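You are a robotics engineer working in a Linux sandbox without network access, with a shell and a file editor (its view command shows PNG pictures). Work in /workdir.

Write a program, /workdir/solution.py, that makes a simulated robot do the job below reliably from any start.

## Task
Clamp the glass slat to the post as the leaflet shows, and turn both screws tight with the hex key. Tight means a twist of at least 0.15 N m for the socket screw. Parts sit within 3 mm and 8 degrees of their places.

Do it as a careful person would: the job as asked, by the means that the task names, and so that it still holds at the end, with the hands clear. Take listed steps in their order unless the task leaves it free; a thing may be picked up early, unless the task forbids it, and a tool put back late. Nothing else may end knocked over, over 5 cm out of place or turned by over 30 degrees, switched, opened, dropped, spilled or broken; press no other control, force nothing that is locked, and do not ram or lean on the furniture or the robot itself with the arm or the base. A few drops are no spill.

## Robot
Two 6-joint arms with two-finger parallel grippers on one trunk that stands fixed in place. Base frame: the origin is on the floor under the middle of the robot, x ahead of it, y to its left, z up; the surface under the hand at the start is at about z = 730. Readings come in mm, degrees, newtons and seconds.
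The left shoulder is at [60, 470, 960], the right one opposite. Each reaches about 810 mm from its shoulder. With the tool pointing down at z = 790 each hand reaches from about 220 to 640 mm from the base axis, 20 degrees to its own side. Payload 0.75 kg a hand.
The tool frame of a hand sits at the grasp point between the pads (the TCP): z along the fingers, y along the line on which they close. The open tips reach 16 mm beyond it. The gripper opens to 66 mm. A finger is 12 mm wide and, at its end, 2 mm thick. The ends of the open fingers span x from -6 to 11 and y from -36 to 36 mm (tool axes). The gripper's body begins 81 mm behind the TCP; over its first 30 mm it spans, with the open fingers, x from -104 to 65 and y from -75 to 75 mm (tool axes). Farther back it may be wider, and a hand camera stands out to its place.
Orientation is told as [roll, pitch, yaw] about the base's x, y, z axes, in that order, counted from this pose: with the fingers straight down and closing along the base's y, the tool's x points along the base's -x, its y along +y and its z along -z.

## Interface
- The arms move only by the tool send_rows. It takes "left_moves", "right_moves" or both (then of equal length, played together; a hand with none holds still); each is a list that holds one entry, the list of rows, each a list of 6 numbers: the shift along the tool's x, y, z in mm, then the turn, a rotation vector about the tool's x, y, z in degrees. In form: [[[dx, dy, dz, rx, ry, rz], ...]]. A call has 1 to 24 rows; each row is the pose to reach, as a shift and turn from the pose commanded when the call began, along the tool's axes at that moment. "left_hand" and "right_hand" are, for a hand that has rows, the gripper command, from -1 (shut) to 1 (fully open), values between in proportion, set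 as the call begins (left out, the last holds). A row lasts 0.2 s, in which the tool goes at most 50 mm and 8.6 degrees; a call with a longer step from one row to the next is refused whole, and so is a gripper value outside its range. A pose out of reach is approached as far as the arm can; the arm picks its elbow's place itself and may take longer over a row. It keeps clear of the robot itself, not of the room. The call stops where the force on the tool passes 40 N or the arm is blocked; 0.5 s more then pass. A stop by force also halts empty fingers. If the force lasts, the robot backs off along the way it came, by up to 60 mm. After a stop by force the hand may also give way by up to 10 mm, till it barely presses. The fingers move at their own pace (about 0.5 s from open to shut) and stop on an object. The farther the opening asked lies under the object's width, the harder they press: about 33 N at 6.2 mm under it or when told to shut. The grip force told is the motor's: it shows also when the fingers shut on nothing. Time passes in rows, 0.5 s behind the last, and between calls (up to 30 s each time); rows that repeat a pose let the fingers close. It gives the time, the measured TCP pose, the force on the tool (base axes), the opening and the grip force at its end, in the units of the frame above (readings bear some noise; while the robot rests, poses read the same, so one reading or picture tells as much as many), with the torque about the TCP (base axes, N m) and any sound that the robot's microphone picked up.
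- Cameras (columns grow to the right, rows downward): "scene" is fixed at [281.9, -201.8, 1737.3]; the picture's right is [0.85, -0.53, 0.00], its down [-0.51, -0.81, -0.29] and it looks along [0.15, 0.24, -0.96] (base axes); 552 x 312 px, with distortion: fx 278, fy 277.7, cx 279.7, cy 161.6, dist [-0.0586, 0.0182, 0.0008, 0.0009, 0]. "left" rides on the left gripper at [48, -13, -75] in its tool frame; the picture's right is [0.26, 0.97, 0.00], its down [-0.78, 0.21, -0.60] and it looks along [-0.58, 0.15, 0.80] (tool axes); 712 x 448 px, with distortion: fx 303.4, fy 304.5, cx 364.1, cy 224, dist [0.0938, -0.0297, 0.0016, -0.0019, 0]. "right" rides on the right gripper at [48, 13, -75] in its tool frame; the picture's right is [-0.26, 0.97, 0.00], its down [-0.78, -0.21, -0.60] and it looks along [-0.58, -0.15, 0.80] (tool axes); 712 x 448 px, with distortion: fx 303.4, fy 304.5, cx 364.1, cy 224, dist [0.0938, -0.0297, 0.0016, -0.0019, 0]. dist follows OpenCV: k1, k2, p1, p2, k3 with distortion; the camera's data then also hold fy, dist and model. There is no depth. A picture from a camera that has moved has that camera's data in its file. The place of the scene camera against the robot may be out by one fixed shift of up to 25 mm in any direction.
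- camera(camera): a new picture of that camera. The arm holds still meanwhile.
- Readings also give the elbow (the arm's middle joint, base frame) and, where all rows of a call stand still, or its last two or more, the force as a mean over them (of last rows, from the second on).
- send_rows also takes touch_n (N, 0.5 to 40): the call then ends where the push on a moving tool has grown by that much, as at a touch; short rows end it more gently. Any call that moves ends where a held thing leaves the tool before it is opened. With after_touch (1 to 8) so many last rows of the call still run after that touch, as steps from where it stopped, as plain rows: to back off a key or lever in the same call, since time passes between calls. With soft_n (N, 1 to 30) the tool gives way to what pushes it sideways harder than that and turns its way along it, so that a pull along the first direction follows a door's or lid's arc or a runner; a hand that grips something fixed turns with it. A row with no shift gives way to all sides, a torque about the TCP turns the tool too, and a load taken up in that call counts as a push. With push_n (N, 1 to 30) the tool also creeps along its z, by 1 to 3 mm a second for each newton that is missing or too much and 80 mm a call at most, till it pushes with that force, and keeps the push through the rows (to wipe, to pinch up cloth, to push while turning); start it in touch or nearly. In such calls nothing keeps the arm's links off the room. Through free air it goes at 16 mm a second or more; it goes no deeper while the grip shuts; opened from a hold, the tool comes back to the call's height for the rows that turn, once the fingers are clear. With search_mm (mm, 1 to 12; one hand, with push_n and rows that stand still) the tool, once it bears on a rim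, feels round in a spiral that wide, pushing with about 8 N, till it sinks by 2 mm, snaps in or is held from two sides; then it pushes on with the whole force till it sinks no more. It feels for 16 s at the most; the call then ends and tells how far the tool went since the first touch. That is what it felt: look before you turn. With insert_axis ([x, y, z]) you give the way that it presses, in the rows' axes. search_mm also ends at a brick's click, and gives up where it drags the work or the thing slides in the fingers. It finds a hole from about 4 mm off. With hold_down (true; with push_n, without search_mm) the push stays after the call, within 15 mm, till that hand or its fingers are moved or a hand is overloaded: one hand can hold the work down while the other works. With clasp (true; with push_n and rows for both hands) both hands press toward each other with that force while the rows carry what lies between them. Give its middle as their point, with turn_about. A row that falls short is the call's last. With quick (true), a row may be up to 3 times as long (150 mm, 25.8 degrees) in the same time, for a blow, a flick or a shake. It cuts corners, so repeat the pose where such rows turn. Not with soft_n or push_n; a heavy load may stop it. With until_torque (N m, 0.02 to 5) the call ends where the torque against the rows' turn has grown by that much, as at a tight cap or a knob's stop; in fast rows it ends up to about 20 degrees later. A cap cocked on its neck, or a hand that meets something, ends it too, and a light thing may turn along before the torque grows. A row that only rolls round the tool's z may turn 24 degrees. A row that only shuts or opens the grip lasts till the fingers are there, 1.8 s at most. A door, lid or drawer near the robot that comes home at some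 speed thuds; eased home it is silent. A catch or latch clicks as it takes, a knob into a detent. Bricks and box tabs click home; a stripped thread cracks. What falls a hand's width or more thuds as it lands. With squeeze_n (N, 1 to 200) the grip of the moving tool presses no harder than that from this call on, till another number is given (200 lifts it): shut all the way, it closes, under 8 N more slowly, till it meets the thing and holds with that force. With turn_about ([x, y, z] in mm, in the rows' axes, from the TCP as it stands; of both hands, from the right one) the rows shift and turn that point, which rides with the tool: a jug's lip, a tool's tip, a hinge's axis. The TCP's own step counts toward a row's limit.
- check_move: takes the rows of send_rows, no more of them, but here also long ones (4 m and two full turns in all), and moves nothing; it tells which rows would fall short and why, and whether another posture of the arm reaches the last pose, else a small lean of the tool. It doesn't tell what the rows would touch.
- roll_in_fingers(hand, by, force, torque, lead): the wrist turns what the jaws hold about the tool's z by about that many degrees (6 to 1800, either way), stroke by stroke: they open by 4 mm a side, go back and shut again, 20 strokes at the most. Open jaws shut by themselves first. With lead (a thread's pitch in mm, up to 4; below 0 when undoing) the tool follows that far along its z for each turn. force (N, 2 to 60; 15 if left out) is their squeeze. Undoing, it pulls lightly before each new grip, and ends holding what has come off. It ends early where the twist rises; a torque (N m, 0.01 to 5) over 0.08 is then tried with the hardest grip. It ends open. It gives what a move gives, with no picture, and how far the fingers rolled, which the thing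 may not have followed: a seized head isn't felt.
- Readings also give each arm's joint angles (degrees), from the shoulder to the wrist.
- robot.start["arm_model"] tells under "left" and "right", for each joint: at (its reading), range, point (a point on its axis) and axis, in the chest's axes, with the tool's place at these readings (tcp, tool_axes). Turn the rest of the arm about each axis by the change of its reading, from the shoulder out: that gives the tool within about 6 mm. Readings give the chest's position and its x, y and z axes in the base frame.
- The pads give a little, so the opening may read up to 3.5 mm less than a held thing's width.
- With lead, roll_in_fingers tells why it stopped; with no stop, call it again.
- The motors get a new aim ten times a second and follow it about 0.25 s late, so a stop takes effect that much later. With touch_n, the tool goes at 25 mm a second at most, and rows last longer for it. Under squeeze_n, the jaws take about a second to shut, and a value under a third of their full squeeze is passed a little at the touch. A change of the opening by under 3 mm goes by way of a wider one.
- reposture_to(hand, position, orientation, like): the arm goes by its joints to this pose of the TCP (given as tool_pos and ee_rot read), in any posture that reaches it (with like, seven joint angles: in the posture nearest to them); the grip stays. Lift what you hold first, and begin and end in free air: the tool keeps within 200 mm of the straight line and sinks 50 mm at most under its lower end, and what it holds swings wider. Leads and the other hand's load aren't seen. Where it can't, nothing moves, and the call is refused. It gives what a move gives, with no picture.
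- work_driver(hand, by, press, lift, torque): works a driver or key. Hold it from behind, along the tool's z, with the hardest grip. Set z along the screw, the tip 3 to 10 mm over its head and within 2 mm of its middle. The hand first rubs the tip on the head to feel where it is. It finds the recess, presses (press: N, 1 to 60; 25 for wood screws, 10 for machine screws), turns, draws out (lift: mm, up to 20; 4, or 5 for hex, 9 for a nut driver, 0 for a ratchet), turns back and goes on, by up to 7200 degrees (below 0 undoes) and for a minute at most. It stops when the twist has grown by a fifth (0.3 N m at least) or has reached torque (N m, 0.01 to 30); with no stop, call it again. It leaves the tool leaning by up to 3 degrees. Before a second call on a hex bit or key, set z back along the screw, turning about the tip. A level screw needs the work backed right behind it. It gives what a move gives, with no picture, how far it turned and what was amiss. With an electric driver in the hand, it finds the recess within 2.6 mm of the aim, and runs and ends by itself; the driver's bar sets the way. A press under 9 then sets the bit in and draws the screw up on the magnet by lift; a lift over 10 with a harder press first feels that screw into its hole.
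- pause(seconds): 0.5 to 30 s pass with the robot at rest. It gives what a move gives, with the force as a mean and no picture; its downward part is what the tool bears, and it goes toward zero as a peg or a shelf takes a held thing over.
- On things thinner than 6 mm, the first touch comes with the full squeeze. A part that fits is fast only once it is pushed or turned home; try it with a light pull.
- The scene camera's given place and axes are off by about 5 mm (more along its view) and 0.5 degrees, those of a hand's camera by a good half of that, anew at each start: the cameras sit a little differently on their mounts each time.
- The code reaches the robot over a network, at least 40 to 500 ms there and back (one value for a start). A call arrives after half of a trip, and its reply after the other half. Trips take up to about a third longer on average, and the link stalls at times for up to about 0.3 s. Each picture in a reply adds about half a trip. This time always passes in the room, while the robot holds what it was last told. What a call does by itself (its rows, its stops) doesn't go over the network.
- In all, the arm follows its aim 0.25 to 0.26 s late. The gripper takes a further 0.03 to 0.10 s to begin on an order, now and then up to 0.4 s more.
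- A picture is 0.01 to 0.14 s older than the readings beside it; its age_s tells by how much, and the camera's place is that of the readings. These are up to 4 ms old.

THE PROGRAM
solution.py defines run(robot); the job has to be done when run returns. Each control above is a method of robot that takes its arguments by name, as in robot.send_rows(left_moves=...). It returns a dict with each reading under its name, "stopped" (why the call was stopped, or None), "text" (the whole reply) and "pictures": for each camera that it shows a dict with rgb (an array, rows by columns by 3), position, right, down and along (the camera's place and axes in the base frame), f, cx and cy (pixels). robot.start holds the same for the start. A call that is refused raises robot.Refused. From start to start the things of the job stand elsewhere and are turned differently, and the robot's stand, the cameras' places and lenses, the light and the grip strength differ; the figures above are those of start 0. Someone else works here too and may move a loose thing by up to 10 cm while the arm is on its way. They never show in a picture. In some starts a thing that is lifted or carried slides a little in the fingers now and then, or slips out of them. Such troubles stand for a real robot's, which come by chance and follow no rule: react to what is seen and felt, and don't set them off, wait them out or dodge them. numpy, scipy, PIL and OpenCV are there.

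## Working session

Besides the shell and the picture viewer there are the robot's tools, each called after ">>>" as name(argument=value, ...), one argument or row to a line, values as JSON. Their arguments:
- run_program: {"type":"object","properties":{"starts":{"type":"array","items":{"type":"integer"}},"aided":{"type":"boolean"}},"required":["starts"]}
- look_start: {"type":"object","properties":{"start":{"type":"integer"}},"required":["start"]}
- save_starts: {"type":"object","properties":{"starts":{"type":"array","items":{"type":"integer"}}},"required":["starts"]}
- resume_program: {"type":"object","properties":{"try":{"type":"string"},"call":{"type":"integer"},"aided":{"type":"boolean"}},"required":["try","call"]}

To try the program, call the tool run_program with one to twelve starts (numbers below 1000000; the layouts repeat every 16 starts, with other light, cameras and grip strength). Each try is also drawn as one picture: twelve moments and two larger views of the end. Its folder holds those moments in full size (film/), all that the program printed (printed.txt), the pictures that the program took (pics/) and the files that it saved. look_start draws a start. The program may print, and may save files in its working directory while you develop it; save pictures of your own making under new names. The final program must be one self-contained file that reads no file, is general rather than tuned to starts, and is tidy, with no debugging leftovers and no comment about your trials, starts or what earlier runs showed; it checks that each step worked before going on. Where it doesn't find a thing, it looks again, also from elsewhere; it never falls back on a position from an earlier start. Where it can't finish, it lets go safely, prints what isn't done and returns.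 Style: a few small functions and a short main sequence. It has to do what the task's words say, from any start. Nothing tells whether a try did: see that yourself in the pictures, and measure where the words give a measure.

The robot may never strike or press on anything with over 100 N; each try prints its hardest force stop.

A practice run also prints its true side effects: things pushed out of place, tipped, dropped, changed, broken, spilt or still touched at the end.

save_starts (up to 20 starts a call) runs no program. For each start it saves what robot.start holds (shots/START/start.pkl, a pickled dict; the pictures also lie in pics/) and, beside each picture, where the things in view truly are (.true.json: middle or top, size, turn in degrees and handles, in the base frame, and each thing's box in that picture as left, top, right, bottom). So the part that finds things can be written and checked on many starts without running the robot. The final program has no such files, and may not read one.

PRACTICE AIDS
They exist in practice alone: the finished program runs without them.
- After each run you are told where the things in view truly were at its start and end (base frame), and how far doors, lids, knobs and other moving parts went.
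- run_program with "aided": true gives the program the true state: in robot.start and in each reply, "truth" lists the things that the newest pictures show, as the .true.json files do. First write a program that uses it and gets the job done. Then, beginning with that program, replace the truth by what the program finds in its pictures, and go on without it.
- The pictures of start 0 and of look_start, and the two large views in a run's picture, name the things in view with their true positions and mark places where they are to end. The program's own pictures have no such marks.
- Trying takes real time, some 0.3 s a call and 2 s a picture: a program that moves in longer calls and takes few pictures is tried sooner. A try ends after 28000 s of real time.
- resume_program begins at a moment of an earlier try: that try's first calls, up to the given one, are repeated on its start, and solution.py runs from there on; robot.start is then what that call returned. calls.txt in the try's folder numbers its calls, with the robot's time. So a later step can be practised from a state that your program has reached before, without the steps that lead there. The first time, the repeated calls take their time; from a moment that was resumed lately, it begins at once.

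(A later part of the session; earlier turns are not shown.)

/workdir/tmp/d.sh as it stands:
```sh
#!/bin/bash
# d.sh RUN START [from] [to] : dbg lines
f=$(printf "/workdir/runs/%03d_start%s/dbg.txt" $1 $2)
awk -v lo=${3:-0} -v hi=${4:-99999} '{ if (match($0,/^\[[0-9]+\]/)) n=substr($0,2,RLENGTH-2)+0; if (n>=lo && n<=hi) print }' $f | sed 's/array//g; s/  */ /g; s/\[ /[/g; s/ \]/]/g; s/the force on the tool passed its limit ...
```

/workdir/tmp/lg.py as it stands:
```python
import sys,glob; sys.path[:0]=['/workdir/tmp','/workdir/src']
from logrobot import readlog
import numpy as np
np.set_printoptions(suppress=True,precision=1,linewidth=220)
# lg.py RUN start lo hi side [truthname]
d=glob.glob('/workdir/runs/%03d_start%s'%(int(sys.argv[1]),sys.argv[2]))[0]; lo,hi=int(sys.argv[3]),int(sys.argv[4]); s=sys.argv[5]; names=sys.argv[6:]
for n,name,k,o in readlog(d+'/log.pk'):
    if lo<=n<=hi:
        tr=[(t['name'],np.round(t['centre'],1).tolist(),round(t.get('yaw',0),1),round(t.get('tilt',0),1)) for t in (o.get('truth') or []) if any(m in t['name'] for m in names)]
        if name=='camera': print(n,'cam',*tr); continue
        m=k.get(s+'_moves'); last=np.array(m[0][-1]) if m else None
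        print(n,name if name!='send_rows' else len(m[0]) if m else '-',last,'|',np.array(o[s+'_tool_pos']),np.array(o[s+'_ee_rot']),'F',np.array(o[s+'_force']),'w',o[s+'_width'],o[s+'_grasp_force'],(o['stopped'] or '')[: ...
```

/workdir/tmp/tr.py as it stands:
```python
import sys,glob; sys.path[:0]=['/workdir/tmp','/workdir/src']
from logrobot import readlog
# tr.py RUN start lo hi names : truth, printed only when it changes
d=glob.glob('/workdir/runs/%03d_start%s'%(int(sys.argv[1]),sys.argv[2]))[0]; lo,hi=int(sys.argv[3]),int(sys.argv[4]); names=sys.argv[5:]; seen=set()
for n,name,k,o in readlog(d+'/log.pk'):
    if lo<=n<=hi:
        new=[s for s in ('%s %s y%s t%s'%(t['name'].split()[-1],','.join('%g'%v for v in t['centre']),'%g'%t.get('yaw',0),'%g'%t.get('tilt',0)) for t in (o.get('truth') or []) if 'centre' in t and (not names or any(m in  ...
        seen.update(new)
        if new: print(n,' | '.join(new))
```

>>> run_program(
  starts=[1,2,3,4,6,9,12,15],
  aided=true,
)

```text
start 1: the program ran to its end; ended at 927 s after 458 calls; force stops 0; side effects: glass screw1 is still touched; picture: runs/040_start1/film.png
truly, at the start (base frame, mm): clamp post middle [352.0, -40.0, 762.0], turned -90.0 degrees; glass slat middle [408.0, 175.0, 758.0], turned 0.0 degrees; safety pin middle [267.0, -338.0, 754.0], turned 43.0 degrees; rubber pad middle [338.0, 275.0, 753.0], turned -90.0 degrees; clamp cover middle [504.0, 357.0, 751.0], turned 106.0 degrees; safety pin middle [404.0, -254.0, 754.0], turned 76.0 degrees; rubber pad middle [408.0, 275.0, 753.0], turned -90.0 degrees; clamp cover middle [615.0, 308.0, 751.0], turned 69.0 degrees; socket screw middle [423.0, -225.0, 759.0], turned -92.0 degrees; socket screw middle [313.0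, -332.0, 759.0], turned -79.0 degrees; hex key middle [523.0, -290.0, 796.0], turned -90.0 degrees; cream job board middle [463.0, -40.0, 758.0], turned -90.0 degrees; clamping jig middle [533.0, -40.0, 759.0], turned -90.0 degrees
truly, at the end (base frame, mm): clamp post middle [515.0, 336.0, 780.0], turned -90.0 degrees; glass slat middle [466.0, 335.0, 780.0], turned -90.0 degrees; clamp cover middle [493.0, 397.0, 790.0], turned -90.0 degrees; clamp cover middle [494.0, 275.0, 790.0], turned -90.0 degrees; socket screw middle [511.0, 274.0, 795.0], turned 77.0 degrees; clamping jig middle [499.0, 336.0, 759.0], turned -90.0 degrees; cream job board middle [428.0, 337.0, 758.0], turned -90.0 degrees; hex key middle [486.0, 85.0, 796.0], turned -90.0 degrees; cloth middle [552.0, -611.0, 741.0]; leaflet middle [796.0, -40.0, 863.0], turned -86.0 degrees

start 2: the program ran to its end; ended at 162 s after 85 calls; force stops 0; side effects: none; picture: runs/040_start2/film.png
truly, at the start (base frame, mm): clamp post middle [335.0, -53.0, 762.0], turned 103.0 degrees; glass slat middle [408.0, 175.0, 758.0], turned 0.0 degrees; safety pin middle [422.0, -233.0, 754.0], turned -80.0 degrees; rubber pad middle [338.0, 275.0, 753.0], turned -90.0 degrees; clamp cover middle [506.0, 292.0, 751.0], turned -131.0 degrees; safety pin middle [368.0, -375.0, 754.0], turned -53.0 degrees; rubber pad middle [408.0, 275.0, 753.0], turned -90.0 degrees; clamp cover middle [625.0, 215.0, 751.0], turned 171.0 degrees; socket screw middle [465.0, -270.0, 759.0], turned 153.0 degrees; socket screw middle [293.0, -419.0, 759.0], turned 77.0 degrees; cream job board middle [463.0, -40.0, 758.0], turned -90.0 degrees; hex key middle [523.0, -290.0, 796.0], turned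 -90.0 degrees; clamping jig middle [533.0, -40.0, 759.0], turned -90.0 degrees
truly, at the end (base frame, mm): clamp post middle [335.0, -53.0, 762.0], turned 103.0 degrees; glass slat middle [408.0, 175.0, 758.0], turned 0.0 degrees; rubber pad middle [338.0, 275.0, 753.0], turned -90.0 degrees; clamp cover middle [506.0, 292.0, 751.0], turned -131.0 degrees; safety pin middle [368.0, -375.0, 754.0], turned -53.0 degrees; rubber pad middle [408.0, 275.0, 753.0], turned -90.0 degrees; clamp cover middle [625.0, 215.0, 751.0], turned 171.0 degrees; socket screw middle [465.0, -270.0, 759.0], turned 153.0 degrees; socket screw middle [293.0, -419.0, 759.0], turned 77.0 degrees; hex key middle [522.0, -291.0, 796.0], turned -91.0 degrees; clamping jig middle [533.0, -40.0, 759.0], turned -90.0 degrees; cream job board middle [463.0, -40.0, 758.0], turned -90.0 degrees; cloth middle [552.0, -611.0, 741.0]; leaflet middle [781.0, 14.0, 863.0], turned -89.0 degrees

start 3: the program ran to its end; ended at 906 s after 384 calls; force stops 0; side effects: none; picture: runs/040_start3/film.png
truly, at the start (base frame, mm): clamp post middle [402.0, 10.0, 762.0], turned -90.0 degrees; glass slat middle [458.0, 225.0, 758.0], turned 0.0 degrees; safety pin middle [393.0, -163.0, 754.0], turned 66.0 degrees; rubber pad middle [388.0, 325.0, 753.0], turned -90.0 degrees; clamp cover middle [724.0, 283.0, 746.0], turned -84.0 degrees; safety pin middle [322.0, -215.0, 754.0], turned 119.0 degrees; rubber pad middle [458.0, 325.0, 753.0], turned -90.0 degrees; clamp cover middle [566.0, 403.0, 751.0], turned 119.0 degrees; socket screw middle [455.0, -189.0, 759.0], turned -16.0 degrees; socket screw middle [328.0, -373.0, 759.0], turned -121.0 degrees; hex key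 middle [573.0, -240.0, 796.0], turned -90.0 degrees; cream job board middle [513.0, 10.0, 758.0], turned -90.0 degrees; clamping jig middle [583.0, 10.0, 759.0], turned -90.0 degrees
truly, at the end (base frame, mm): clamp post middle [513.0, 329.0, 780.0], turned -91.0 degrees; glass slat middle [376.0, 545.0, 758.0], turned -1.0 degrees; rubber pad middle [479.0, 266.0, 773.0], turned -91.0 degrees; clamp cover middle [706.0, 283.0, 739.0], turned -74.0 degrees; rubber pad middle [377.0, 645.0, 753.0], turned -91.0 degrees; clamp cover middle [487.0, 722.0, 751.0], turned 118.0 degrees; cream job board middle [427.0, 330.0, 758.0], turned -91.0 degrees; clamping jig middle [497.0, 328.0, 759.0], turned -91.0 degrees; cloth middle [602.0, -561.0, 741.0]

start 4: the program ran to its end; ended at 1109 s after 554 calls; force stops 1, the hardest at 40 N; side effects: glass screw1 on the floor; picture: runs/040_start4/film.png
truly, at the start (base frame, mm): clamp post middle [383.0, -74.0, 762.0], turned -100.0 degrees; glass slat middle [458.0, 125.0, 758.0], turned 0.0 degrees; safety pin middle [369.0, -286.0, 754.0], turned 47.0 degrees; rubber pad middle [388.0, 225.0, 753.0], turned -90.0 degrees; clamp cover middle [522.0, 218.0, 752.0], turned -99.0 degrees; safety pin middle [416.0, -264.0, 754.0], turned 46.0 degrees; rubber pad middle [458.0, 225.0, 753.0], turned -90.0 degrees; clamp cover middle [659.0, 297.0, 751.0], turned 52.0 degrees; socket screw middle [351.0, -375.0, 759.0], turned 18.0 degrees; socket screw middle [323.0, -336.0, 759.0], turned 103.0 degrees; hex key middle [573.0, -340.0, 796.0], turned -90.0 degrees; cream job board middle [513.0, -90.0, 758.0], turned -90.0 degrees; clamping jig middle [583.0, -90.0, 759.0], turned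 -90.0 degrees
truly, at the end (base frame, mm): clamp post middle [517.0, 340.0, 780.0], turned -90.0 degrees; glass slat middle [467.0, 340.0, 780.0], turned -90.0 degrees; clamp cover middle [494.0, 400.0, 790.0], turned -90.0 degrees; clamp cover middle [497.0, 277.0, 790.0], turned -90.0 degrees; socket screw middle [513.0, 278.0, 796.0], turned -1.0 degrees; clamping jig middle [501.0, 341.0, 759.0], turned -90.0 degrees; cloth middle [602.0, -661.0, 741.0]; cream job board middle [430.0, 342.0, 758.0], turned -90.0 degrees

start 6: the program ran to its end; ended at 1296 s after 631 calls; force stops 0; side effects: none; picture: runs/040_start6/film.png
truly, at the start (base frame, mm): clamp post middle [398.0, -5.0, 762.0], turned 76.0 degrees; glass slat middle [458.0, 275.0, 758.0], turned 0.0 degrees; safety pin middle [422.0, -272.0, 754.0], turned 90.0 degrees; rubber pad middle [388.0, 375.0, 753.0], turned -90.0 degrees; clamp cover middle [392.0, 458.0, 751.0], turned 131.0 degrees; safety pin middle [428.0, -330.0, 754.0], turned 158.0 degrees; rubber pad middle [458.0, 375.0, 753.0], turned -90.0 degrees; clamp cover middle [678.0, 451.0, 751.0], turned -3.0 degrees; socket screw middle [494.0, -147.0, 759.0], turned -88.0 degrees; socket screw middle [336.0, -203.0, 759.0], turned -131.0 degrees; hex key middle [573.0, -190.0, 796.0], turned -90.0 degrees; cream job board middle [513.0, 60.0, 758.0], turned -90.0 degrees; clamping jig middle [583.0, 60.0, 759.0], turned -90.0 degrees
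truly, at the end (base frame, mm): clamp post middle [514.0, 346.0, 780.0], turned -91.0 degrees; glass slat middle [466.0, 348.0, 780.0], turned -90.0 degrees; clamp cover middle [493.0, 408.0, 790.0], turned -91.0 degrees; clamp cover middle [489.0, 284.0, 794.0], turned -90.0 degrees; socket screw middle [392.0, 155.0, 747.0], turned -103.0 degrees; cloth middle [602.0, -511.0, 741.0]; clamping jig middle [499.0, 346.0, 759.0], turned -91.0 degrees; cream job board middle [428.0, 347.0, 758.0], turned -91.0 degrees

start 9: the program ran to its end; ended at 998 s after 549 calls; force stops 0; side effects: none; picture: runs/040_start9/film.png
truly, at the start (base frame, mm): clamp post middle [417.0, -74.0, 762.0], turned 83.0 degrees; glass slat middle [458.0, 175.0, 758.0], turned 0.0 degrees; safety pin middle [478.0, -217.0, 754.0], turned -13.0 degrees; rubber pad middle [388.0, 275.0, 753.0], turned -90.0 degrees; clamp cover middle [600.0, 342.0, 751.0], turned -112.0 degrees; rubber pad middle [458.0, 275.0, 753.0], turned -90.0 degrees; clamp cover middle [730.0, 238.0, 746.0], turned 62.0 degrees; socket screw middle [426.0, -228.0, 759.0], turned 36.0 degrees; socket screw middle [451.0, -377.0, 759.0], turned 17.0 degrees; cream job board middle [513.0, -40.0, 758.0], turned -90.0 degrees; hex key middle [573.0, -290.0, 796.0], turned -90.0 degrees; clamping jig middle [583.0, -40.0, 759.0], turned -90.0 degrees
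truly, at the end (base frame, mm): clamp post middle [521.0, 327.0, 780.0], turned -90.0 degrees; glass slat middle [471.0, 329.0, 780.0], turned -90.0 degrees; clamp cover middle [500.0, 267.0, 790.0], turned -93.0 degrees; clamp cover middle [499.0, 390.0, 790.0], turned -89.0 degrees; socket screw middle [517.0, 265.0, 791.0], turned 21.0 degrees; clamping jig middle [505.0, 327.0, 759.0], turned -90.0 degrees; cream job board middle [431.0, 329.0, 758.0], turned -91.0 degrees; hex key middle [488.0, 76.0, 796.0], turned -91.0 degrees; cloth middle [602.0, -611.0, 741.0]; leaflet middle [841.0, -38.0, 863.0], turned -87.0 degrees

start 12: the program ran to its end; ended at 1791 s after 861 calls; force stops 1, the hardest at 40 N; side effects: none; picture: runs/040_start12/film.png
truly, at the start (base frame, mm): clamp post middle [413.0, -38.0, 762.0], turned 86.0 degrees; glass slat middle [458.0, 125.0, 758.0], turned 0.0 degrees; safety pin middle [333.0, -111.0, 754.0], turned -5.0 degrees; rubber pad middle [388.0, 225.0, 753.0], turned -90.0 degrees; clamp cover middle [716.0, 206.0, 749.0], turned 80.0 degrees; safety pin middle [397.0, -442.0, 754.0], turned 96.0 degrees; rubber pad middle [458.0, 225.0, 753.0], turned -90.0 degrees; clamp cover middle [685.0, 304.0, 751.0], turned 63.0 degrees; socket screw middle [467.0, -417.0, 759.0], turned 28.0 degrees; socket screw middle [364.0, -306.0, 759.0], turned -176.0 degrees; cream job board middle [513.0, -90.0, 758.0], turned -90.0 degrees; hex key middle [573.0, -340.0, 796.0], turned -90.0 degrees; clamping jig middle [583.0, -90.0, 759.0], turned -90.0 degrees
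truly, at the end (base frame, mm): clamp post middle [505.0, 355.0, 780.0], turned -90.0 degrees; glass slat middle [362.0, 570.0, 758.0], turned 0.0 degrees; rubber pad middle [471.0, 293.0, 773.0], turned -90.0 degrees; clamp cover middle [651.0, 382.0, 739.0], turned -163.0 degrees; rubber pad middle [374.0, 674.0, 752.0], turned -90.0 degrees; clamp cover middle [590.0, 749.0, 751.0], turned 63.0 degrees; socket screw middle [353.0, 24.0, 747.0], turned 74.0 degrees; socket screw middle [251.0, 132.0, 747.0], turned 137.0 degrees; clamping jig middle [489.0, 355.0, 759.0], turned -90.0 degrees; cream job board middle [417.0, 355.0, 758.0], turned -90.0 degrees; cloth middle [602.0, -661.0, 741.0]

start 15: the program ran to its end; ended at 1178 s after 589 calls; force stops 0; side effects: none; picture: runs/040_start15/film.png
truly, at the start (base frame, mm): clamp post middle [349.0, -167.0, 762.0], turned 94.0 degrees; glass slat middle [408.0, 75.0, 758.0], turned 0.0 degrees; rubber pad middle [338.0, 175.0, 753.0], turned -90.0 degrees; clamp cover middle [567.0, 84.0, 751.0], turned 115.0 degrees; safety pin middle [405.0, -488.0, 754.0], turned 79.0 degrees; rubber pad middle [408.0, 175.0, 753.0], turned -90.0 degrees; clamp cover middle [595.0, 240.0, 751.0], turned 158.0 degrees; socket screw middle [455.0, -323.0, 759.0], turned -162.0 degrees; socket screw middle [391.0, -432.0, 759.0], turned 100.0 degrees; hex key middle [523.0, -390.0, 796.0], turned -90.0 degrees; cream job board middle [463.0, -140.0, 758.0], turned -90.0 degrees; clamping jig middle [533.0, -140.0, 759.0], turned -90.0 degrees
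truly, at the end (base frame, mm): clamp post middle [533.0, 338.0, 780.0], turned -90.0 degrees; glass slat middle [483.0, 338.0, 780.0], turned -89.0 degrees; clamp cover middle [512.0, 276.0, 790.0], turned -89.0 degrees; socket screw middle [529.0, 276.0, 791.0], turned 68.0 degrees; clamping jig middle [516.0, 338.0, 759.0], turned -90.0 degrees; cream job board middle [443.0, 341.0, 758.0], turned -91.0 degrees; hex key middle [499.0, 89.0, 796.0], turned -87.0 degrees; cloth middle [552.0, -711.0, 741.0]
```

```bash
cd /workdir; for s in 1 2 3 4 6 9 12 15; do echo "== $s"; W=230 tmp/d.sh 40 $s | grep -E "MARK|MISHAP|CRASH|cpu|!" | tr '\n' ';' | sed 's/MARK //g'; echo; done
```

```text
== 1
[117] found;[154] slid;[179] post;[203] pin1;[235] pins;[262] pad1;[292] pads;[317] glass;[347] cover1;[374] covers;[400] screw1;[436] screws;[458] ! send_rows stopped in row 6 (left hand): the held thing left the tool; the commanded pose is now the measured one | ;[458] CRASH steps.py 26, in go i_job.py 100, in run_down d_arm.py 142, in roll d_arm.py 124, in send d_arm.py 212, in drive d_arm.Mishap: stopped in row 6 (left hand): the held thing left the tool; the commanded pose is now the me;[458] cpu 84.74;
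== 2
[85] found;[85] CRASH steps.py 26, in go h_board.py 108, in bring_near g_handle.py 240, in persist g_handle.py 262, in relocate d_arm.Trouble: no grip serves to move the cover;[85] cpu 42.01;
== 3
[155] found;[197] slid;[222] post;[250] pin1;[282] pins;[284] MISHAP the pad is not where it was;[318] pad1;[320] MISHAP the pad is not where it was;[337] MISHAP the pad is not where it was;[348] MISHAP the pad is not where it was;[359] MISHAP the pad is not where it was;[370] MISHAP the pad is not where it was;[381] MISHAP the pad is not where it was;[384] CRASH steps.py 26, in go g_handle.py 245, in persist d_arm.Trouble: the pad is not where it was;[384] cpu 307.36;
== 4
[95] found;[145] slid;[171] post;[199] pin1;[229] pins;[272] pad1;[306] pads;[335] glass;[358] ! send_rows stopped in row 4 (left hand): FORCE at 40 N  | ;[358] MISHAP stopped in row 4 (left hand): FORCE at 40 N ;[406] cover1;[436] covers;[473] screw1;[475] MISHAP the screw is not where it was;[554] CRASH steps.py 26, in go g_handle.py 239, in persist f_things.py 211, in find d_arm.Trouble: the screw is not to be found;[554] cpu 173.95;
== 6
[101] found;[129] ! send_rows stopped in row 2 (left hand): the held thing left the tool; the commanded pose is now the measured one | ;[210] ! send_rows stopped in row 2 (right hand): the arm was blocked; the commanded pose is now the measured one | ;[268] slid;[295] post;[323] pin1;[356] pins;[382] pad1;[430] pads;[465] glass;[496] cover1;[516] MISHAP no grip serves to fit the cover;[550] covers;[552] MISHAP the screw is not where it was;[631] CRASH steps.py 26, in go g_handle.py 239, in persist f_things.py 211, in find d_arm.Trouble: the screw is not to be found;[631] cpu 235.24;
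== 9
[111] found;[156] slid;[181] post;[211] pin1;[238] pins;[271] pad1;[302] pads;[331] glass;[361] cover1;[391] ! send_rows stopped in row 10 (left hand): the held thing left the tool; the commanded pose is now the measured one | ;[391] MISHAP stopped in row 10 (left hand): the held thing left the tool; the commanded pose is now the measured one;[431] covers;[465] screw1;[512] screws;[549] ! send_rows stopped in row 8 (left hand): the held thing left the tool; the commanded pose is now the measured one | ;[549] CRASH steps.py 26, in go i_job.py 100, in run_down d_arm.py 142, in roll d_arm.py 124, in send d_arm.py 212, in drive d_arm.Mishap: stopped in row 8 (left hand): the held thing left the tool; the commanded pose is now the me;[549] cpu 157.11;
== 12
[127] found;[151] ! send_rows stopped in row 2 (right hand): FORCE at 40 N  | ;[151] MISHAP in the slide;[212] slid;[255] post;[288] pin1;[316] pins;[356] pad1;[439] MISHAP the pad does not go in;[524] MISHAP the pad does not go in;[618] MISHAP the pad does not go in;[714] MISHAP the pad does not go in;[810] MISHAP the pad does not go in;[861] CRASH steps.py 26, in go g_handle.py 239, in persist f_things.py 211, in find d_arm.Trouble: the pad is not to be found;[861] cpu 430.19;
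== 15
[104] found;[143] slid;[189] post;[221] pin1;[248] pins;[252] MISHAP the pad is not where it was;[295] pad1;[297] MISHAP the pad is not where it was;[360] pads;[405] glass;[435] cover1;[475] covers;[512] screw1;[543] screws;[589] ! send_rows stopped in row 8 (left hand): the held thing left the tool; the commanded pose is now the measured one | ;[589] CRASH steps.py 26, in go i_job.py 100, in run_down d_arm.py 142, in roll d_arm.py 124, in send d_arm.py 212, in drive d_arm.Mishap: stopped in row 8 (left hand): the held thing left the tool; the commanded pose is now the me;[589] cpu 132.71;
```

```bash
cd /workdir; W=200 tmp/d.sh 40 1 395 460; python3 tmp/lg.py 40 1 440 458 left | cut -c1-200; python3 tmp/tr.py 40 1 395 460 screw cover
```

```text
[396] thread [0.42 -1.39 2.68] [-4.4 3. 6.]
[398] open 37.6 [-5.9 2.9 3.5] [513.06 269.18 814.85]
[399] off [-3.2 1.45 -2.38 0.18 0.38 -0.08]
[400] refit post 0.79 [0.13 0.3 0.07]
[400] refit screw 0.67 [-0.18 0.27 0.44]
[400] fitted screw [-0.18 0.27 -0. 0. -0. 0.44]
[400] MARK screw1
[402] refit screw 0.81 [4.44 -1.3 0.18]
[404] refit screw 0.84 [-0.73 0.61 0.35]
[407] reach screw [1.11 0.46 1.09 -0.08 -0.04 0.11]
[409] width 12.0 13
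[410] gripped 0.71 [0.16 0.85 -0.01 -0.38 -0.11 -0.16] [-3.98 0.85 -1.93]
[414] width 11.9 13
[415] gripped 0.79 [-0.68 0. 0. 0.12 -0.16 0.01] [2.43 0. 0.48]
[416] lift [-0.56 2.29 -0.01 0.01 0.15 -0.23]
[419] hold screw 0.78 0.78 11.9 [0.08 0.05 -0. -0.04 0.02 0.01]
[419] refit cover 0.79 [-0.52 -0.04 -0.12]
[421] hold screw 0.65 0.65 11.9 [0.08 0.19 -0.01 -0.17 0.08 0.02]
[421] refit cover 0.61 [-0.58 0.14 0.2]
[425] hover [0.07 -2.04 0.16 -0.12 -0.26 -0.14]
[426] feel 2.2 [-0.45 -1.65 3.24 -0.21 -0.45 -0.12] [-2.6 0.4 2.]
[428] feel 3.2 [0.17 0.47 7.36 -0.02 -0.86 -0.02] [-5.6 0.6 1.5]
[430] home [1.76 -0.05 0.38 0.07 -0.27 0.] [2.6 -0.5 3.4]
[432] thread [0.96 -0.17 3.] [-5.1 1.5 5.6]
[434] open 37.9 [-3.5 0.3 4.1] [515.82 396. 814.63]
[435] off [-1.31 0.22 -1.61 0.06 0.39 0.44]
[436] refit post 0.75 [-0.92 -0.55 -0.1]
[436] refit screw 0.44 [0.07 -0.08 -0.21]
[436] fitted screw [0.07 -0.08 -0. -0. -0. -0.21]
[436] MARK screws
[438] refit post 0.78 [2.07 1.49 -0.1]
[449] rolled [0.95 0.63 -0.47] 12.5 -0.02
[458] ! send_rows stopped in row 6 (left hand): the held thing left the tool; the commanded pose is now the measured one | 
[458] CRASH steps.py 26, in go i_job.py 100, in run_down d_arm.py 142, in roll d_arm.py 124, in send d_arm.py 212, in drive d_arm.Mishap: stopped in row 6 (left hand): the held thing left the tool; th
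[458] cpu 84.74
440 3 [ 7.2 -2.5 -3.4  0.6  1.   0.4] | [511.6 277.7 833.3] [  2.2   0.9 130.3] F [-4.8  1.5  0.8] w 23.8 0.1 
441 3 [  1.5   4.  -12.1  -0.    0.5  -0.3] | [510.  277.5 833.4] [  2.4   0.6 130.8] F [ 0.2 -1.3 -3.1] w 23.8 0.1 
442 5 [-4.8  0.  30.1 -0.6 -1.5  0.2] | [510.9 277.  819.9] [  2.4   0.8 130.7] F [1.6 0.2 2.9] w 23.8 0.0 
443 3 [  0.8   1.1 -10.5   0.2   0.5   0.1] | [508.3 277.6 819.8] [  2.7   0.2 130.6] F [-0.3  0.4 -0.2] w 23.8 0.1 
444 3 [ 5.6 -1.9 -8.1  0.8  1.5  0.1] | [509.5 275.7 819.6] [  2.4   0.6 130.6] F [ 6.6 -2.7 -1.8] w 23.8 0.2 
445 3 [-2.1 -0.4 -0.9 -0.  -0.2 -0.1] | [508.8 275.9 819.3] [  2.4   0.5 130.6] F [ 8.8 -4.8 -2. ] w 23.8 0.0 
446 3 [-0.3 -1.4 -1.5  0.1  0.1 -0.1] | [508.8 276.  819.5] [  2.4   0.5 130.6] F [ 4.2 -2.1 -3.3] w 23.8 0.0 
447 3 [-0.1 -1.4 -1.4  0.1  0.2 -0.1] | [509.4 277.1 820.4] [  2.4   0.6 130.7] F [ 7.2 -3.4 -2.6] w 23.8 0.0 
448 3 [0. 0. 0. 0. 0. 0.] | [509.3 276.9 821.4] [  2.3   0.6 130.6] F [-0.4 -1.2 -0.2] w 12.6 4.7 
449 14 [  0.    0.    0.   -0.    0.  -56.4] | [508.6 275.9 821.5] [   2.1   -1.6 -172.7] F [ 7.8 -4.9 -0.5] w 12.5 4.2 
450 3 [0. 0. 0. 0. 0. 0.] | [509.4 277.1 821.9] [   2.1   -1.5 -173.1] F [ 1.3 -1.4 -3.3] w 24.1 0.0 
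451 14 [ 0.  0.  0.  0. -0. 56.] | [509.9 278.4 822.8] [  2.3   0.9 130.4] F [ 7.7 -3.  -2.1] w 24.1 0.0 
452 3 [-0.7  3.7 11.3 -0.5 -0.8 -0. ] | [509.8 277.  822.9] [  2.2   1.  131. ] F [-1.2  1.3  0.1] w 24.1 0.0 
453 3 [-1.7  1.3  8.3 -0.3 -0.8  0.2] | [509.6 275.5 820.5] [  2.2   1.  131. ] F [ 0.1 -0.4  2.5] w 24.1 0.0 
454 3 [-1.2 -1.  -3.2  0.1 -0.2  0.2] | [508.8 275.8 820.2] [  2.3   0.8 130.8] F [-2.1  1.2  0.8] w 24.1 0.1 
455 3 [ 1.2 -2.3 -4.4  0.3  0.4  0. ] | [508.  276.8 820.2] [  2.4   0.4 130.7] F [-6.1  2.6 -0.2] w 24.1 0.0 
456 3 [ 4.5 -2.7 -3.2  0.5  0.9  0. ] | [513.9 277.2 824.1] [  1.9   1.3 130.7] F [-5.4  2.  -0.2] w 24.1 0.2 
457 3 [0. 0. 0. 0. 0. 0.] | [512.5 273.2 824.4] [  2.3   1.4 130.6] F [-8.1  0.7  0.2] w 11.0 10.8 
458 14 [  0.    0.    0.   -0.    0.  -56.1] | [509.  266.6 824.3] [-1.6  2.6 37.7] F [ 4.2 -0.9  0.6] w 0.2 0.1 stopped in row 6 (left hand): 
395 cover 495,397,790 y-90 t0 | cover 492,274,790 y-90 t0 | screw 507,274,797 y-34 t2
396 cover 494,397,790 y-90 t0 | screw 509,273,795 y-35 t0
397 cover 492,273,790 y-90 t0 | screw 509,273,795 y-34 t0
398 cover 492,275,790 y-90 t0 | screw 509,274,796 y-35 t0
402 screw 387,152,759 y-93 t0
408 screw 385,152,759 y-91 t3
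411 screw 386,152,759 y-91 t0
413 screw 385,152,760 y-89 t0
414 screw 385,151,760 y-88 t1
416 screw 385,149,785 y-88 t1
417 screw 384,150,840 y-89 t1
418 screw 510,398,851 y-44 t0
420 screw 509,398,827 y-44 t0
422 screw 511,395,820 y-44 t1
423 screw 510,393,820 y-44 t1
424 screw 508,397,819 y-44 t0
425 screw 510,398,820 y-44 t0
426 screw 510,398,815 y-44 t0
427 cover 493,396,790 y-92 t0 | screw 509,396,813 y-44 t0
428 screw 509,396,811 y-44 t1
429 screw 509,396,802 y-44 t0
430 screw 508,396,798 y-44 t0
431 cover 492,396,790 y-91 t0 | screw 507,396,797 y-44 t0
432 cover 493,396,790 y-90 t0 | screw 510,397,795 y-42 t0 | screw 509,273,796 y-35 t0
434 screw 510,397,796 y-42 t0
448 cover 493,397,790 y-90 t0 | cover 493,275,790 y-90 t0 | screw 510,274,796 y-34 t0
449 screw 510,274,795 y28 t0
450 screw 510,274,795 y27 t0
457 screw 510,274,795 y38 t0
458 cover 494,275,790 y-90 t0 | screw 511,274,795 y77 t0
```

```bash
cd /workdir; for s in 9 15; do W=200 tmp/d.sh 40 $s 512 600 | grep -E "rolled|gauge|thread|fitted|!"; done;  python3 tmp/lg.py 40 9 543 549 left | cut -c1-200; python3 tmp/lg.py 40 15 583 589 left | cut -c1-200
```

```text
[512] fitted screw [-0.12 0.01 -0. 0. -0. 0.38]
[524] rolled [-0.06 0.82 -0.89] 12.4 0.02
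[530] rolled [1.39 0.75 0.71] 12.2 0.06
[535] rolled [-0.77 0.46 -1.16] 11.7 0.06
[540] rolled [-0.66 0.35 0.04] 12.9 0.06
[545] rolled [0.14 0.72 -0.49] 11.2 0.03
[549] ! send_rows stopped in row 8 (left hand): the held thing left the tool; the commanded pose is now the measured one | 
[512] fitted screw [0.03 0.02 -0. 0. -0. 0.14]
[539] thread [0.45 -0.5 1.72] [-0.6 -0.4 5.3]
[543] fitted screw [-1.94 0.47 -0. -0. -0. -0.07]
[552] rolled [0.05 -0.48 -0.47] 12.4 -0.01
[560] rolled [0.05 -0.63 -0.33] 12.6 0.02
[569] rolled [-0.45 -0.79 -0.7] 12.3 0.01
[575] rolled [0.09 -0.64 1.76] 12.7 0.01
[580] rolled [0.56 -0.51 -0.45] 11.0 0.0
[589] ! send_rows stopped in row 8 (left hand): the held thing left the tool; the commanded pose is now the measured one | 
543 3 [ 3.4 -2.5 -6.6  0.4  0.8 -0.7] | [511.6 263.8 820.5] [ -0.7   1.3 127.7] F [-6.7  2.8  0. ] w 23.8 0.2 
544 3 [0. 0. 0. 0. 0. 0.] | [511.7 263.4 820.7] [ -0.6   1.4 127.8] F [-6.   1.5 -0.8] w 12.0 6.2 
545 14 [  0.    0.    0.   -0.   -0.  -55.3] | [511.8 263.3 820.5] [   0.7    1.3 -175.9] F [ 1.1 -1.5 -0.5] w 11.2 3.7 
546 3 [0. 0. 0. 0. 0. 0.] | [511.8 263.4 820.5] [   0.7    1.3 -176.7] F [-0.7  0.4 -0.1] w 24.4 0.0 
547 14 [ 0.  0.  0.  0.  0. 56.] | [512.1 263.6 821. ] [ -0.7   1.3 126.4] F [-4.7  2.5  0.2] w 24.4 0.1 
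548 3 [0. 0. 0. 0. 0. 0.] | [512.1 263.  821.1] [ -0.6   1.3 127.3] F [-5.4  2.7  1.2] w 10.8 11.5 
549 14 [  0.   0.   0.  -0.  -0. -56.] | [506.7 258.1 820.1] [-0.8 -0.6  4. ] F [ 2.3 -0.5  0.3] w 0.0 0.5 stopped in row 8 (left hand): 
583 3 [-4.7  2.3 12.3 -0.8 -1.2 -0.6] | [523.9 272.4 823.9] [  1.7   4.7 132.9] F [-2.1  2.2  0.2] w 24.2 0.1 
584 3 [-4.2  0.1  7.8 -0.3 -1.   0.1] | [522.5 273.2 821.8] [  1.9   4.4 133. ] F [ 2.1 -0.9  2.8] w 24.2 0.1 
585 3 [ 1.8 -1.7 -1.   0.4  0.4  0.4] | [521.7 274.3 817.9] [  1.8   4.  132.6] F [-10.    3.9   2.6] w 24.1 0.1 
586 3 [ 10.   -2.8 -22.9   1.2   2.5   0.2] | [524.2 272.8 820.2] [  1.7   4.5 132.7] F [ 0.1 -0.1 -4. ] w 24.2 0.1 
587 3 [-2.6  1.  -0.9 -0.2 -0.6  0.1] | [525.1 273.9 821.4] [  1.3   4.5 132.4] F [ 6.3 -2.  -4.8] w 24.2 0.2 
588 3 [0. 0. 0. 0. 0. 0.] | [523.6 273.2 822.1] [  1.7   4.4 132.5] F [ 7.3 -2.9 -0.2] w 11.2 6.9 
589 14 [  0.    0.    0.   -0.   -0.  -56.1] | [518.  270.8 822.2] [-4.2  0.   7.6] F [0.7 0.3 0. ] w 0.1 0.0 stopped in row 8 (left hand): 
```

```bash
cd /workdir; python3 tmp/tr.py 40 12 0 900 screw pin | awk 'NR<=60' | cut -c1-220; W=260 tmp/d.sh 40 12 127 215 | grep -v "find\|close"
```

```text
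0 pin 333,-111,754 y-5 t0 | pin 397,-442,754 y96 t0 | screw 467,-417,759 y28 t0 | screw 364,-306,759 y-176 t0 | jig 583,-90,759 y-90 t0
189 screw 466,-417,759 y28 t0 | screw 363,-306,759 y-176 t0 | jig 583,-91,759 y-90 t0
190 pin 289,-114,754 y-5 t0 | screw 404,-424,747 y74 t83 | screw 318,-310,759 y-177 t10 | jig 539,-93,759 y-90 t0
191 pin 242,-112,754 y-5 t0 | screw 358,-422,747 y74 t83 | screw 256,-314,747 y137 t83 | jig 492,-92,759 y-90 t0
192 pin 241,-72,754 y-5 t0 | screw 356,-381,747 y74 t83 | screw 254,-273,747 y137 t83 | jig 491,-51,759 y-90 t0
193 pin 240,11,754 y-5 t0 | screw 355,-299,747 y74 t83 | screw 253,-191,747 y137 t83 | jig 490,31,759 y-90 t0
194 pin 240,160,754 y-5 t0 | screw 356,-150,747 y75 t83 | screw 254,-42,747 y137 t83 | jig 490,181,759 y-90 t0
195 pin 241,307,754 y-5 t0 | screw 356,-3,747 y74 t83 | screw 254,105,747 y137 t83 | jig 491,327,759 y-90 t0
196 pin 236,334,754 y-5 t0 | screw 352,25,747 y74 t83 | screw 250,133,747 y137 t83 | jig 486,355,759 y-90 t0
203 jig 487,355,759 y-90 t0
204 pin 237,334,754 y-5 t0 | screw 353,24,747 y74 t83 | screw 250,132,747 y137 t83
214 pin 301,3,754 y96 t0
268 pin 303,4,755 y95 t1
269 pin 303,4,754 y95 t1
271 pin 305,2,782 y95 t1
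272 pin 305,3,819 y94 t1
273 pin 466,298,811 y155 t1
274 pin 466,298,810 y155 t1
275 pin 475,294,789 y155 t1
276 pin 476,293,789 y155 t1
277 pin 470,295,782 y154 t1
279 pin 470,294,781 y155 t1
280 pin 470,294,775 y154 t1
281 pin 470,294,775 y154 t4
282 pin 470,294,775 y154 t5
283 pin 470,294,776 y154 t5
286 pin 469,294,775 y154 t0
295 pin 237,335,755 y-5 t0
296 pin 237,335,754 y-5 t0
298 pin 239,334,780 y-5 t0
299 pin 239,335,818 y-5 t0
300 pin 468,420,814 y9 t0
302 pin 469,416,791 y9 t0
304 pin 471,416,784 y9 t1
305 pin 470,418,783 y9 t0
306 pin 469,418,778 y9 t0
307 pin 469,418,777 y9 t2
308 pin 469,418,776 y9 t2
309 pin 469,418,775 y9 t2
310 pin 470,418,775 y9 t1
312 pin 470,418,775 y9 t0
335 pin 468,294,775 y152 t8
336 pin 469,293,775 y151 t4
337 pin 468,294,775 y145 t9
338 pin 468,294,776 y145 t9
339 pin 468,294,776 y145 t8
356 pin 469,293,775 y147 t0
374 pin 470,418,775 y9 t3
375 pin 469,417,776 y9 t3
378 pin 469,417,776 y10 t2
379 pin 469,418,775 y10 t0
381 pin 468,417,776 y10 t9
382 pin 469,417,776 y10 t4
383 pin 468,418,776 y12 t11
385 pin 469,418,776 y11 t6
386 pin 469,418,776 y11 t3
387 pin 470,417,776 y11 t1
388 pin 470,417,775 y11 t0
389 pin 470,418,775 y11 t0
397 pin 470,417,776 y11 t2
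[127] MARK found
[129] refit ridge 0.64 [3.51 1.05 -0.11]
[131] refit ridge 0.69 [-0.12 0.14 -0.08]
[138] reach ridge [-2.13 0.51 -1.87 0.29 0.39 -0.12]
[141] width 7.8 8
[143] refit rack 0.71 [-0.23 0.72 0.03]
[145] refit rack 0.54 [-0.1 0.01 -0.17]
[148] reach rack [0.32 -1.45 -0.43 -0.15 -0.31 -0.22]
[151] ! send_rows stopped in row 2 (right hand): FORCE at 40 N  | 
[151] MISHAP in the slide
[153] open 33.9 [-5.5 1.8 0.2] [528.9 208.44 758.81]
[154] off [-4.9 2.51 -12.67 0.73 1.19 0.35]
[156] open 35.6 [2. 0.1 4.4] [388.42 -388.93 759.04]
[157] off [-1.9 -0.08 -3.07 -0.2 0.89 -0.17]
[160] refit jig 0.8 [0.54 0.23 -0.06]
[162] refit jig 0.76 [-0.58 -0.28 0.]
[162] slid [-87.67 448.26 -0. -0. -0.01 0.76]
[165] refit ridge 0.7 [-0.11 0.27 0.08]
[167] refit ridge 0.67 [-0.09 -1.02 -0.1]
[173] reach ridge [-1.87 -1.38 -2.09 0.08 0.34 0.31]
[176] width 7.8 8
[178] refit rack 0.78 [0.19 -0.8 0.28]
[180] refit rack 0.63 [0.04 0.18 -0.16]
[186] reach rack [-0.69 0.12 -0.48 0.07 0.08 0.24]
[189] width 28.0 28
[189] slide [-88.86 0. 0.] [-88.86 0. 0.] [([-14., 0., 0.]), ([-14., 0., 0.])] [7.8, 28.0] [([-5.6, 7.3, 20.1]), ([2.4, 0.4, 15.1])]
[190] slide [-43.83 1.94 0.] [-44.92 2.2 0.] [([-9.78, 1.75, -4.55]), ([-10.14, 1.98, -0.49])] [7.8, 28.0] [([20.3, -3. , -3.5]), ([21.2, 1.7, 2.3])]
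[191] slide [2.47 -0.28 0.] [2. -0.17 0.] [([-8.08, 1.49, -6.72]), ([-7.81, 1.83, -1.68])] [7.8, 28.0] [([15.6, -4.2, -0.1]), ([17.1, 0.5, 1.3])]
[191] slide [-0.49 447.15 0.] [7.05 445.45 0.] [([-0.01, 14. , 0.]), ([-0.01, 14. , 0.])] [7.8, 28.0] [([15.6, -4.2, -0.1]), ([17.1, 0.5, 1.3])]
[192] slide [0.33 406.46 0.] [7.08 404.93 0.] [([0.68, 13.19, -4.97]), ([0.58, 13.57, 5.32])] [7.8, 28.1] [([7.5, -16.7, -4.1]), ([-8.1, -16.2, 10.6])]
[193] slide [-0.49 324.25 -0.] [6.91 322.58 0.] [([-0. , 14.01, -6.58]), ([1.69, 8.38, 2.24])] [7.8, 28.1] [([7.4, -11.1, 0.7]), ([-9. , -19.1, -1.4])]
[194] slide [0.09 173.73 -0.] [2.3 173.23 0.] [([0.31, 17.07, -10.08]), ([0.42, 4.75, 1.96])] [7.8, 28.2] [([7.7, -10.8, -2.]), ([-6.9, -20.9, 2.6])]
[195] slide [-4.79 26.71 -0.] [-1.59 25.98 0.] [([-4.02, 20.45, 0.21]), ([-1.29, 6.14, 2.17])] [7.8, 28.2] [([-1.9, -21.7, 17.7]), ([-7.4, -23.7, 3.3])]
[196] slide [0.49 -1.13 -0.] [2.35 -1.55 0.] [([-3.57, 20.16, 0.21]), ([0.82, 4.01, 1.47])] [7.8, 27.8] [([-2.4, -21.4, 3.]), ([-7.3, -23.5, 2.])]
[197] slide [0.35 -1.32 -0.] [2.13 -1.72 0.] [([-3.25, 20.16, 0.49]), ([2.74, 1.27, 1.96])] [7.8, 27.6] [([-5.9, -17.8, 3.4]), ([-11.2, -21.2, 3.7])]
[198] slide [0.15 -1.46 -0.] [1.84 -1.84 0.] [([-3.11, 9.78, 5.32]), ([4.38, 8.68, 5.53])] [7.8, 27.6] [([-2.3, -13.2, 9.9]), ([1.8, 12.7, 8.1])]
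[199] slide [0.05 -1.71 -0.] [1.81 -2.11 0.] [([-3.06, 4.33, 8.75]), ([6.01, 10.7 , 6.86])] [7.8, 27.6] [([-5.7, -5.2, 7.9]), ([0.7, 6. , 4.9])]
[200] slide [0.09 -1.65 -0.] [1.87 -2.05 0.] [([-2.99, 12.98, 12.53]), ([7.7 , -1.29, 2.87])] [7.8, 28.0] [([-2.6, 0.6, 8.4]), ([-17. , -28.4, -2.7])]
[203] open 32.2 [-10.6 -1.2 21.3] [434.84 656.75 760.46]
[204] off [0.23 2.36 0.58 0.15 -0.03 0.02]
[206] open 53.2 [-5. -4.5 10.2] [293.87 57.82 759.89]
[207] off [-1.65 -3.37 -3.55 0.04 -0.09 0.23]
[210] refit jig 0.59 [-0.76 -1.43 -0.04]
[212] refit jig 0.56 [0.1 0.36 0.05]
[212] slid [1.74 -0.36 -0.04 -0.01 -0. 0.17]
[212] MARK slid
[214] refit post 0.73 [-0.66 -1.92 -0.2]
```

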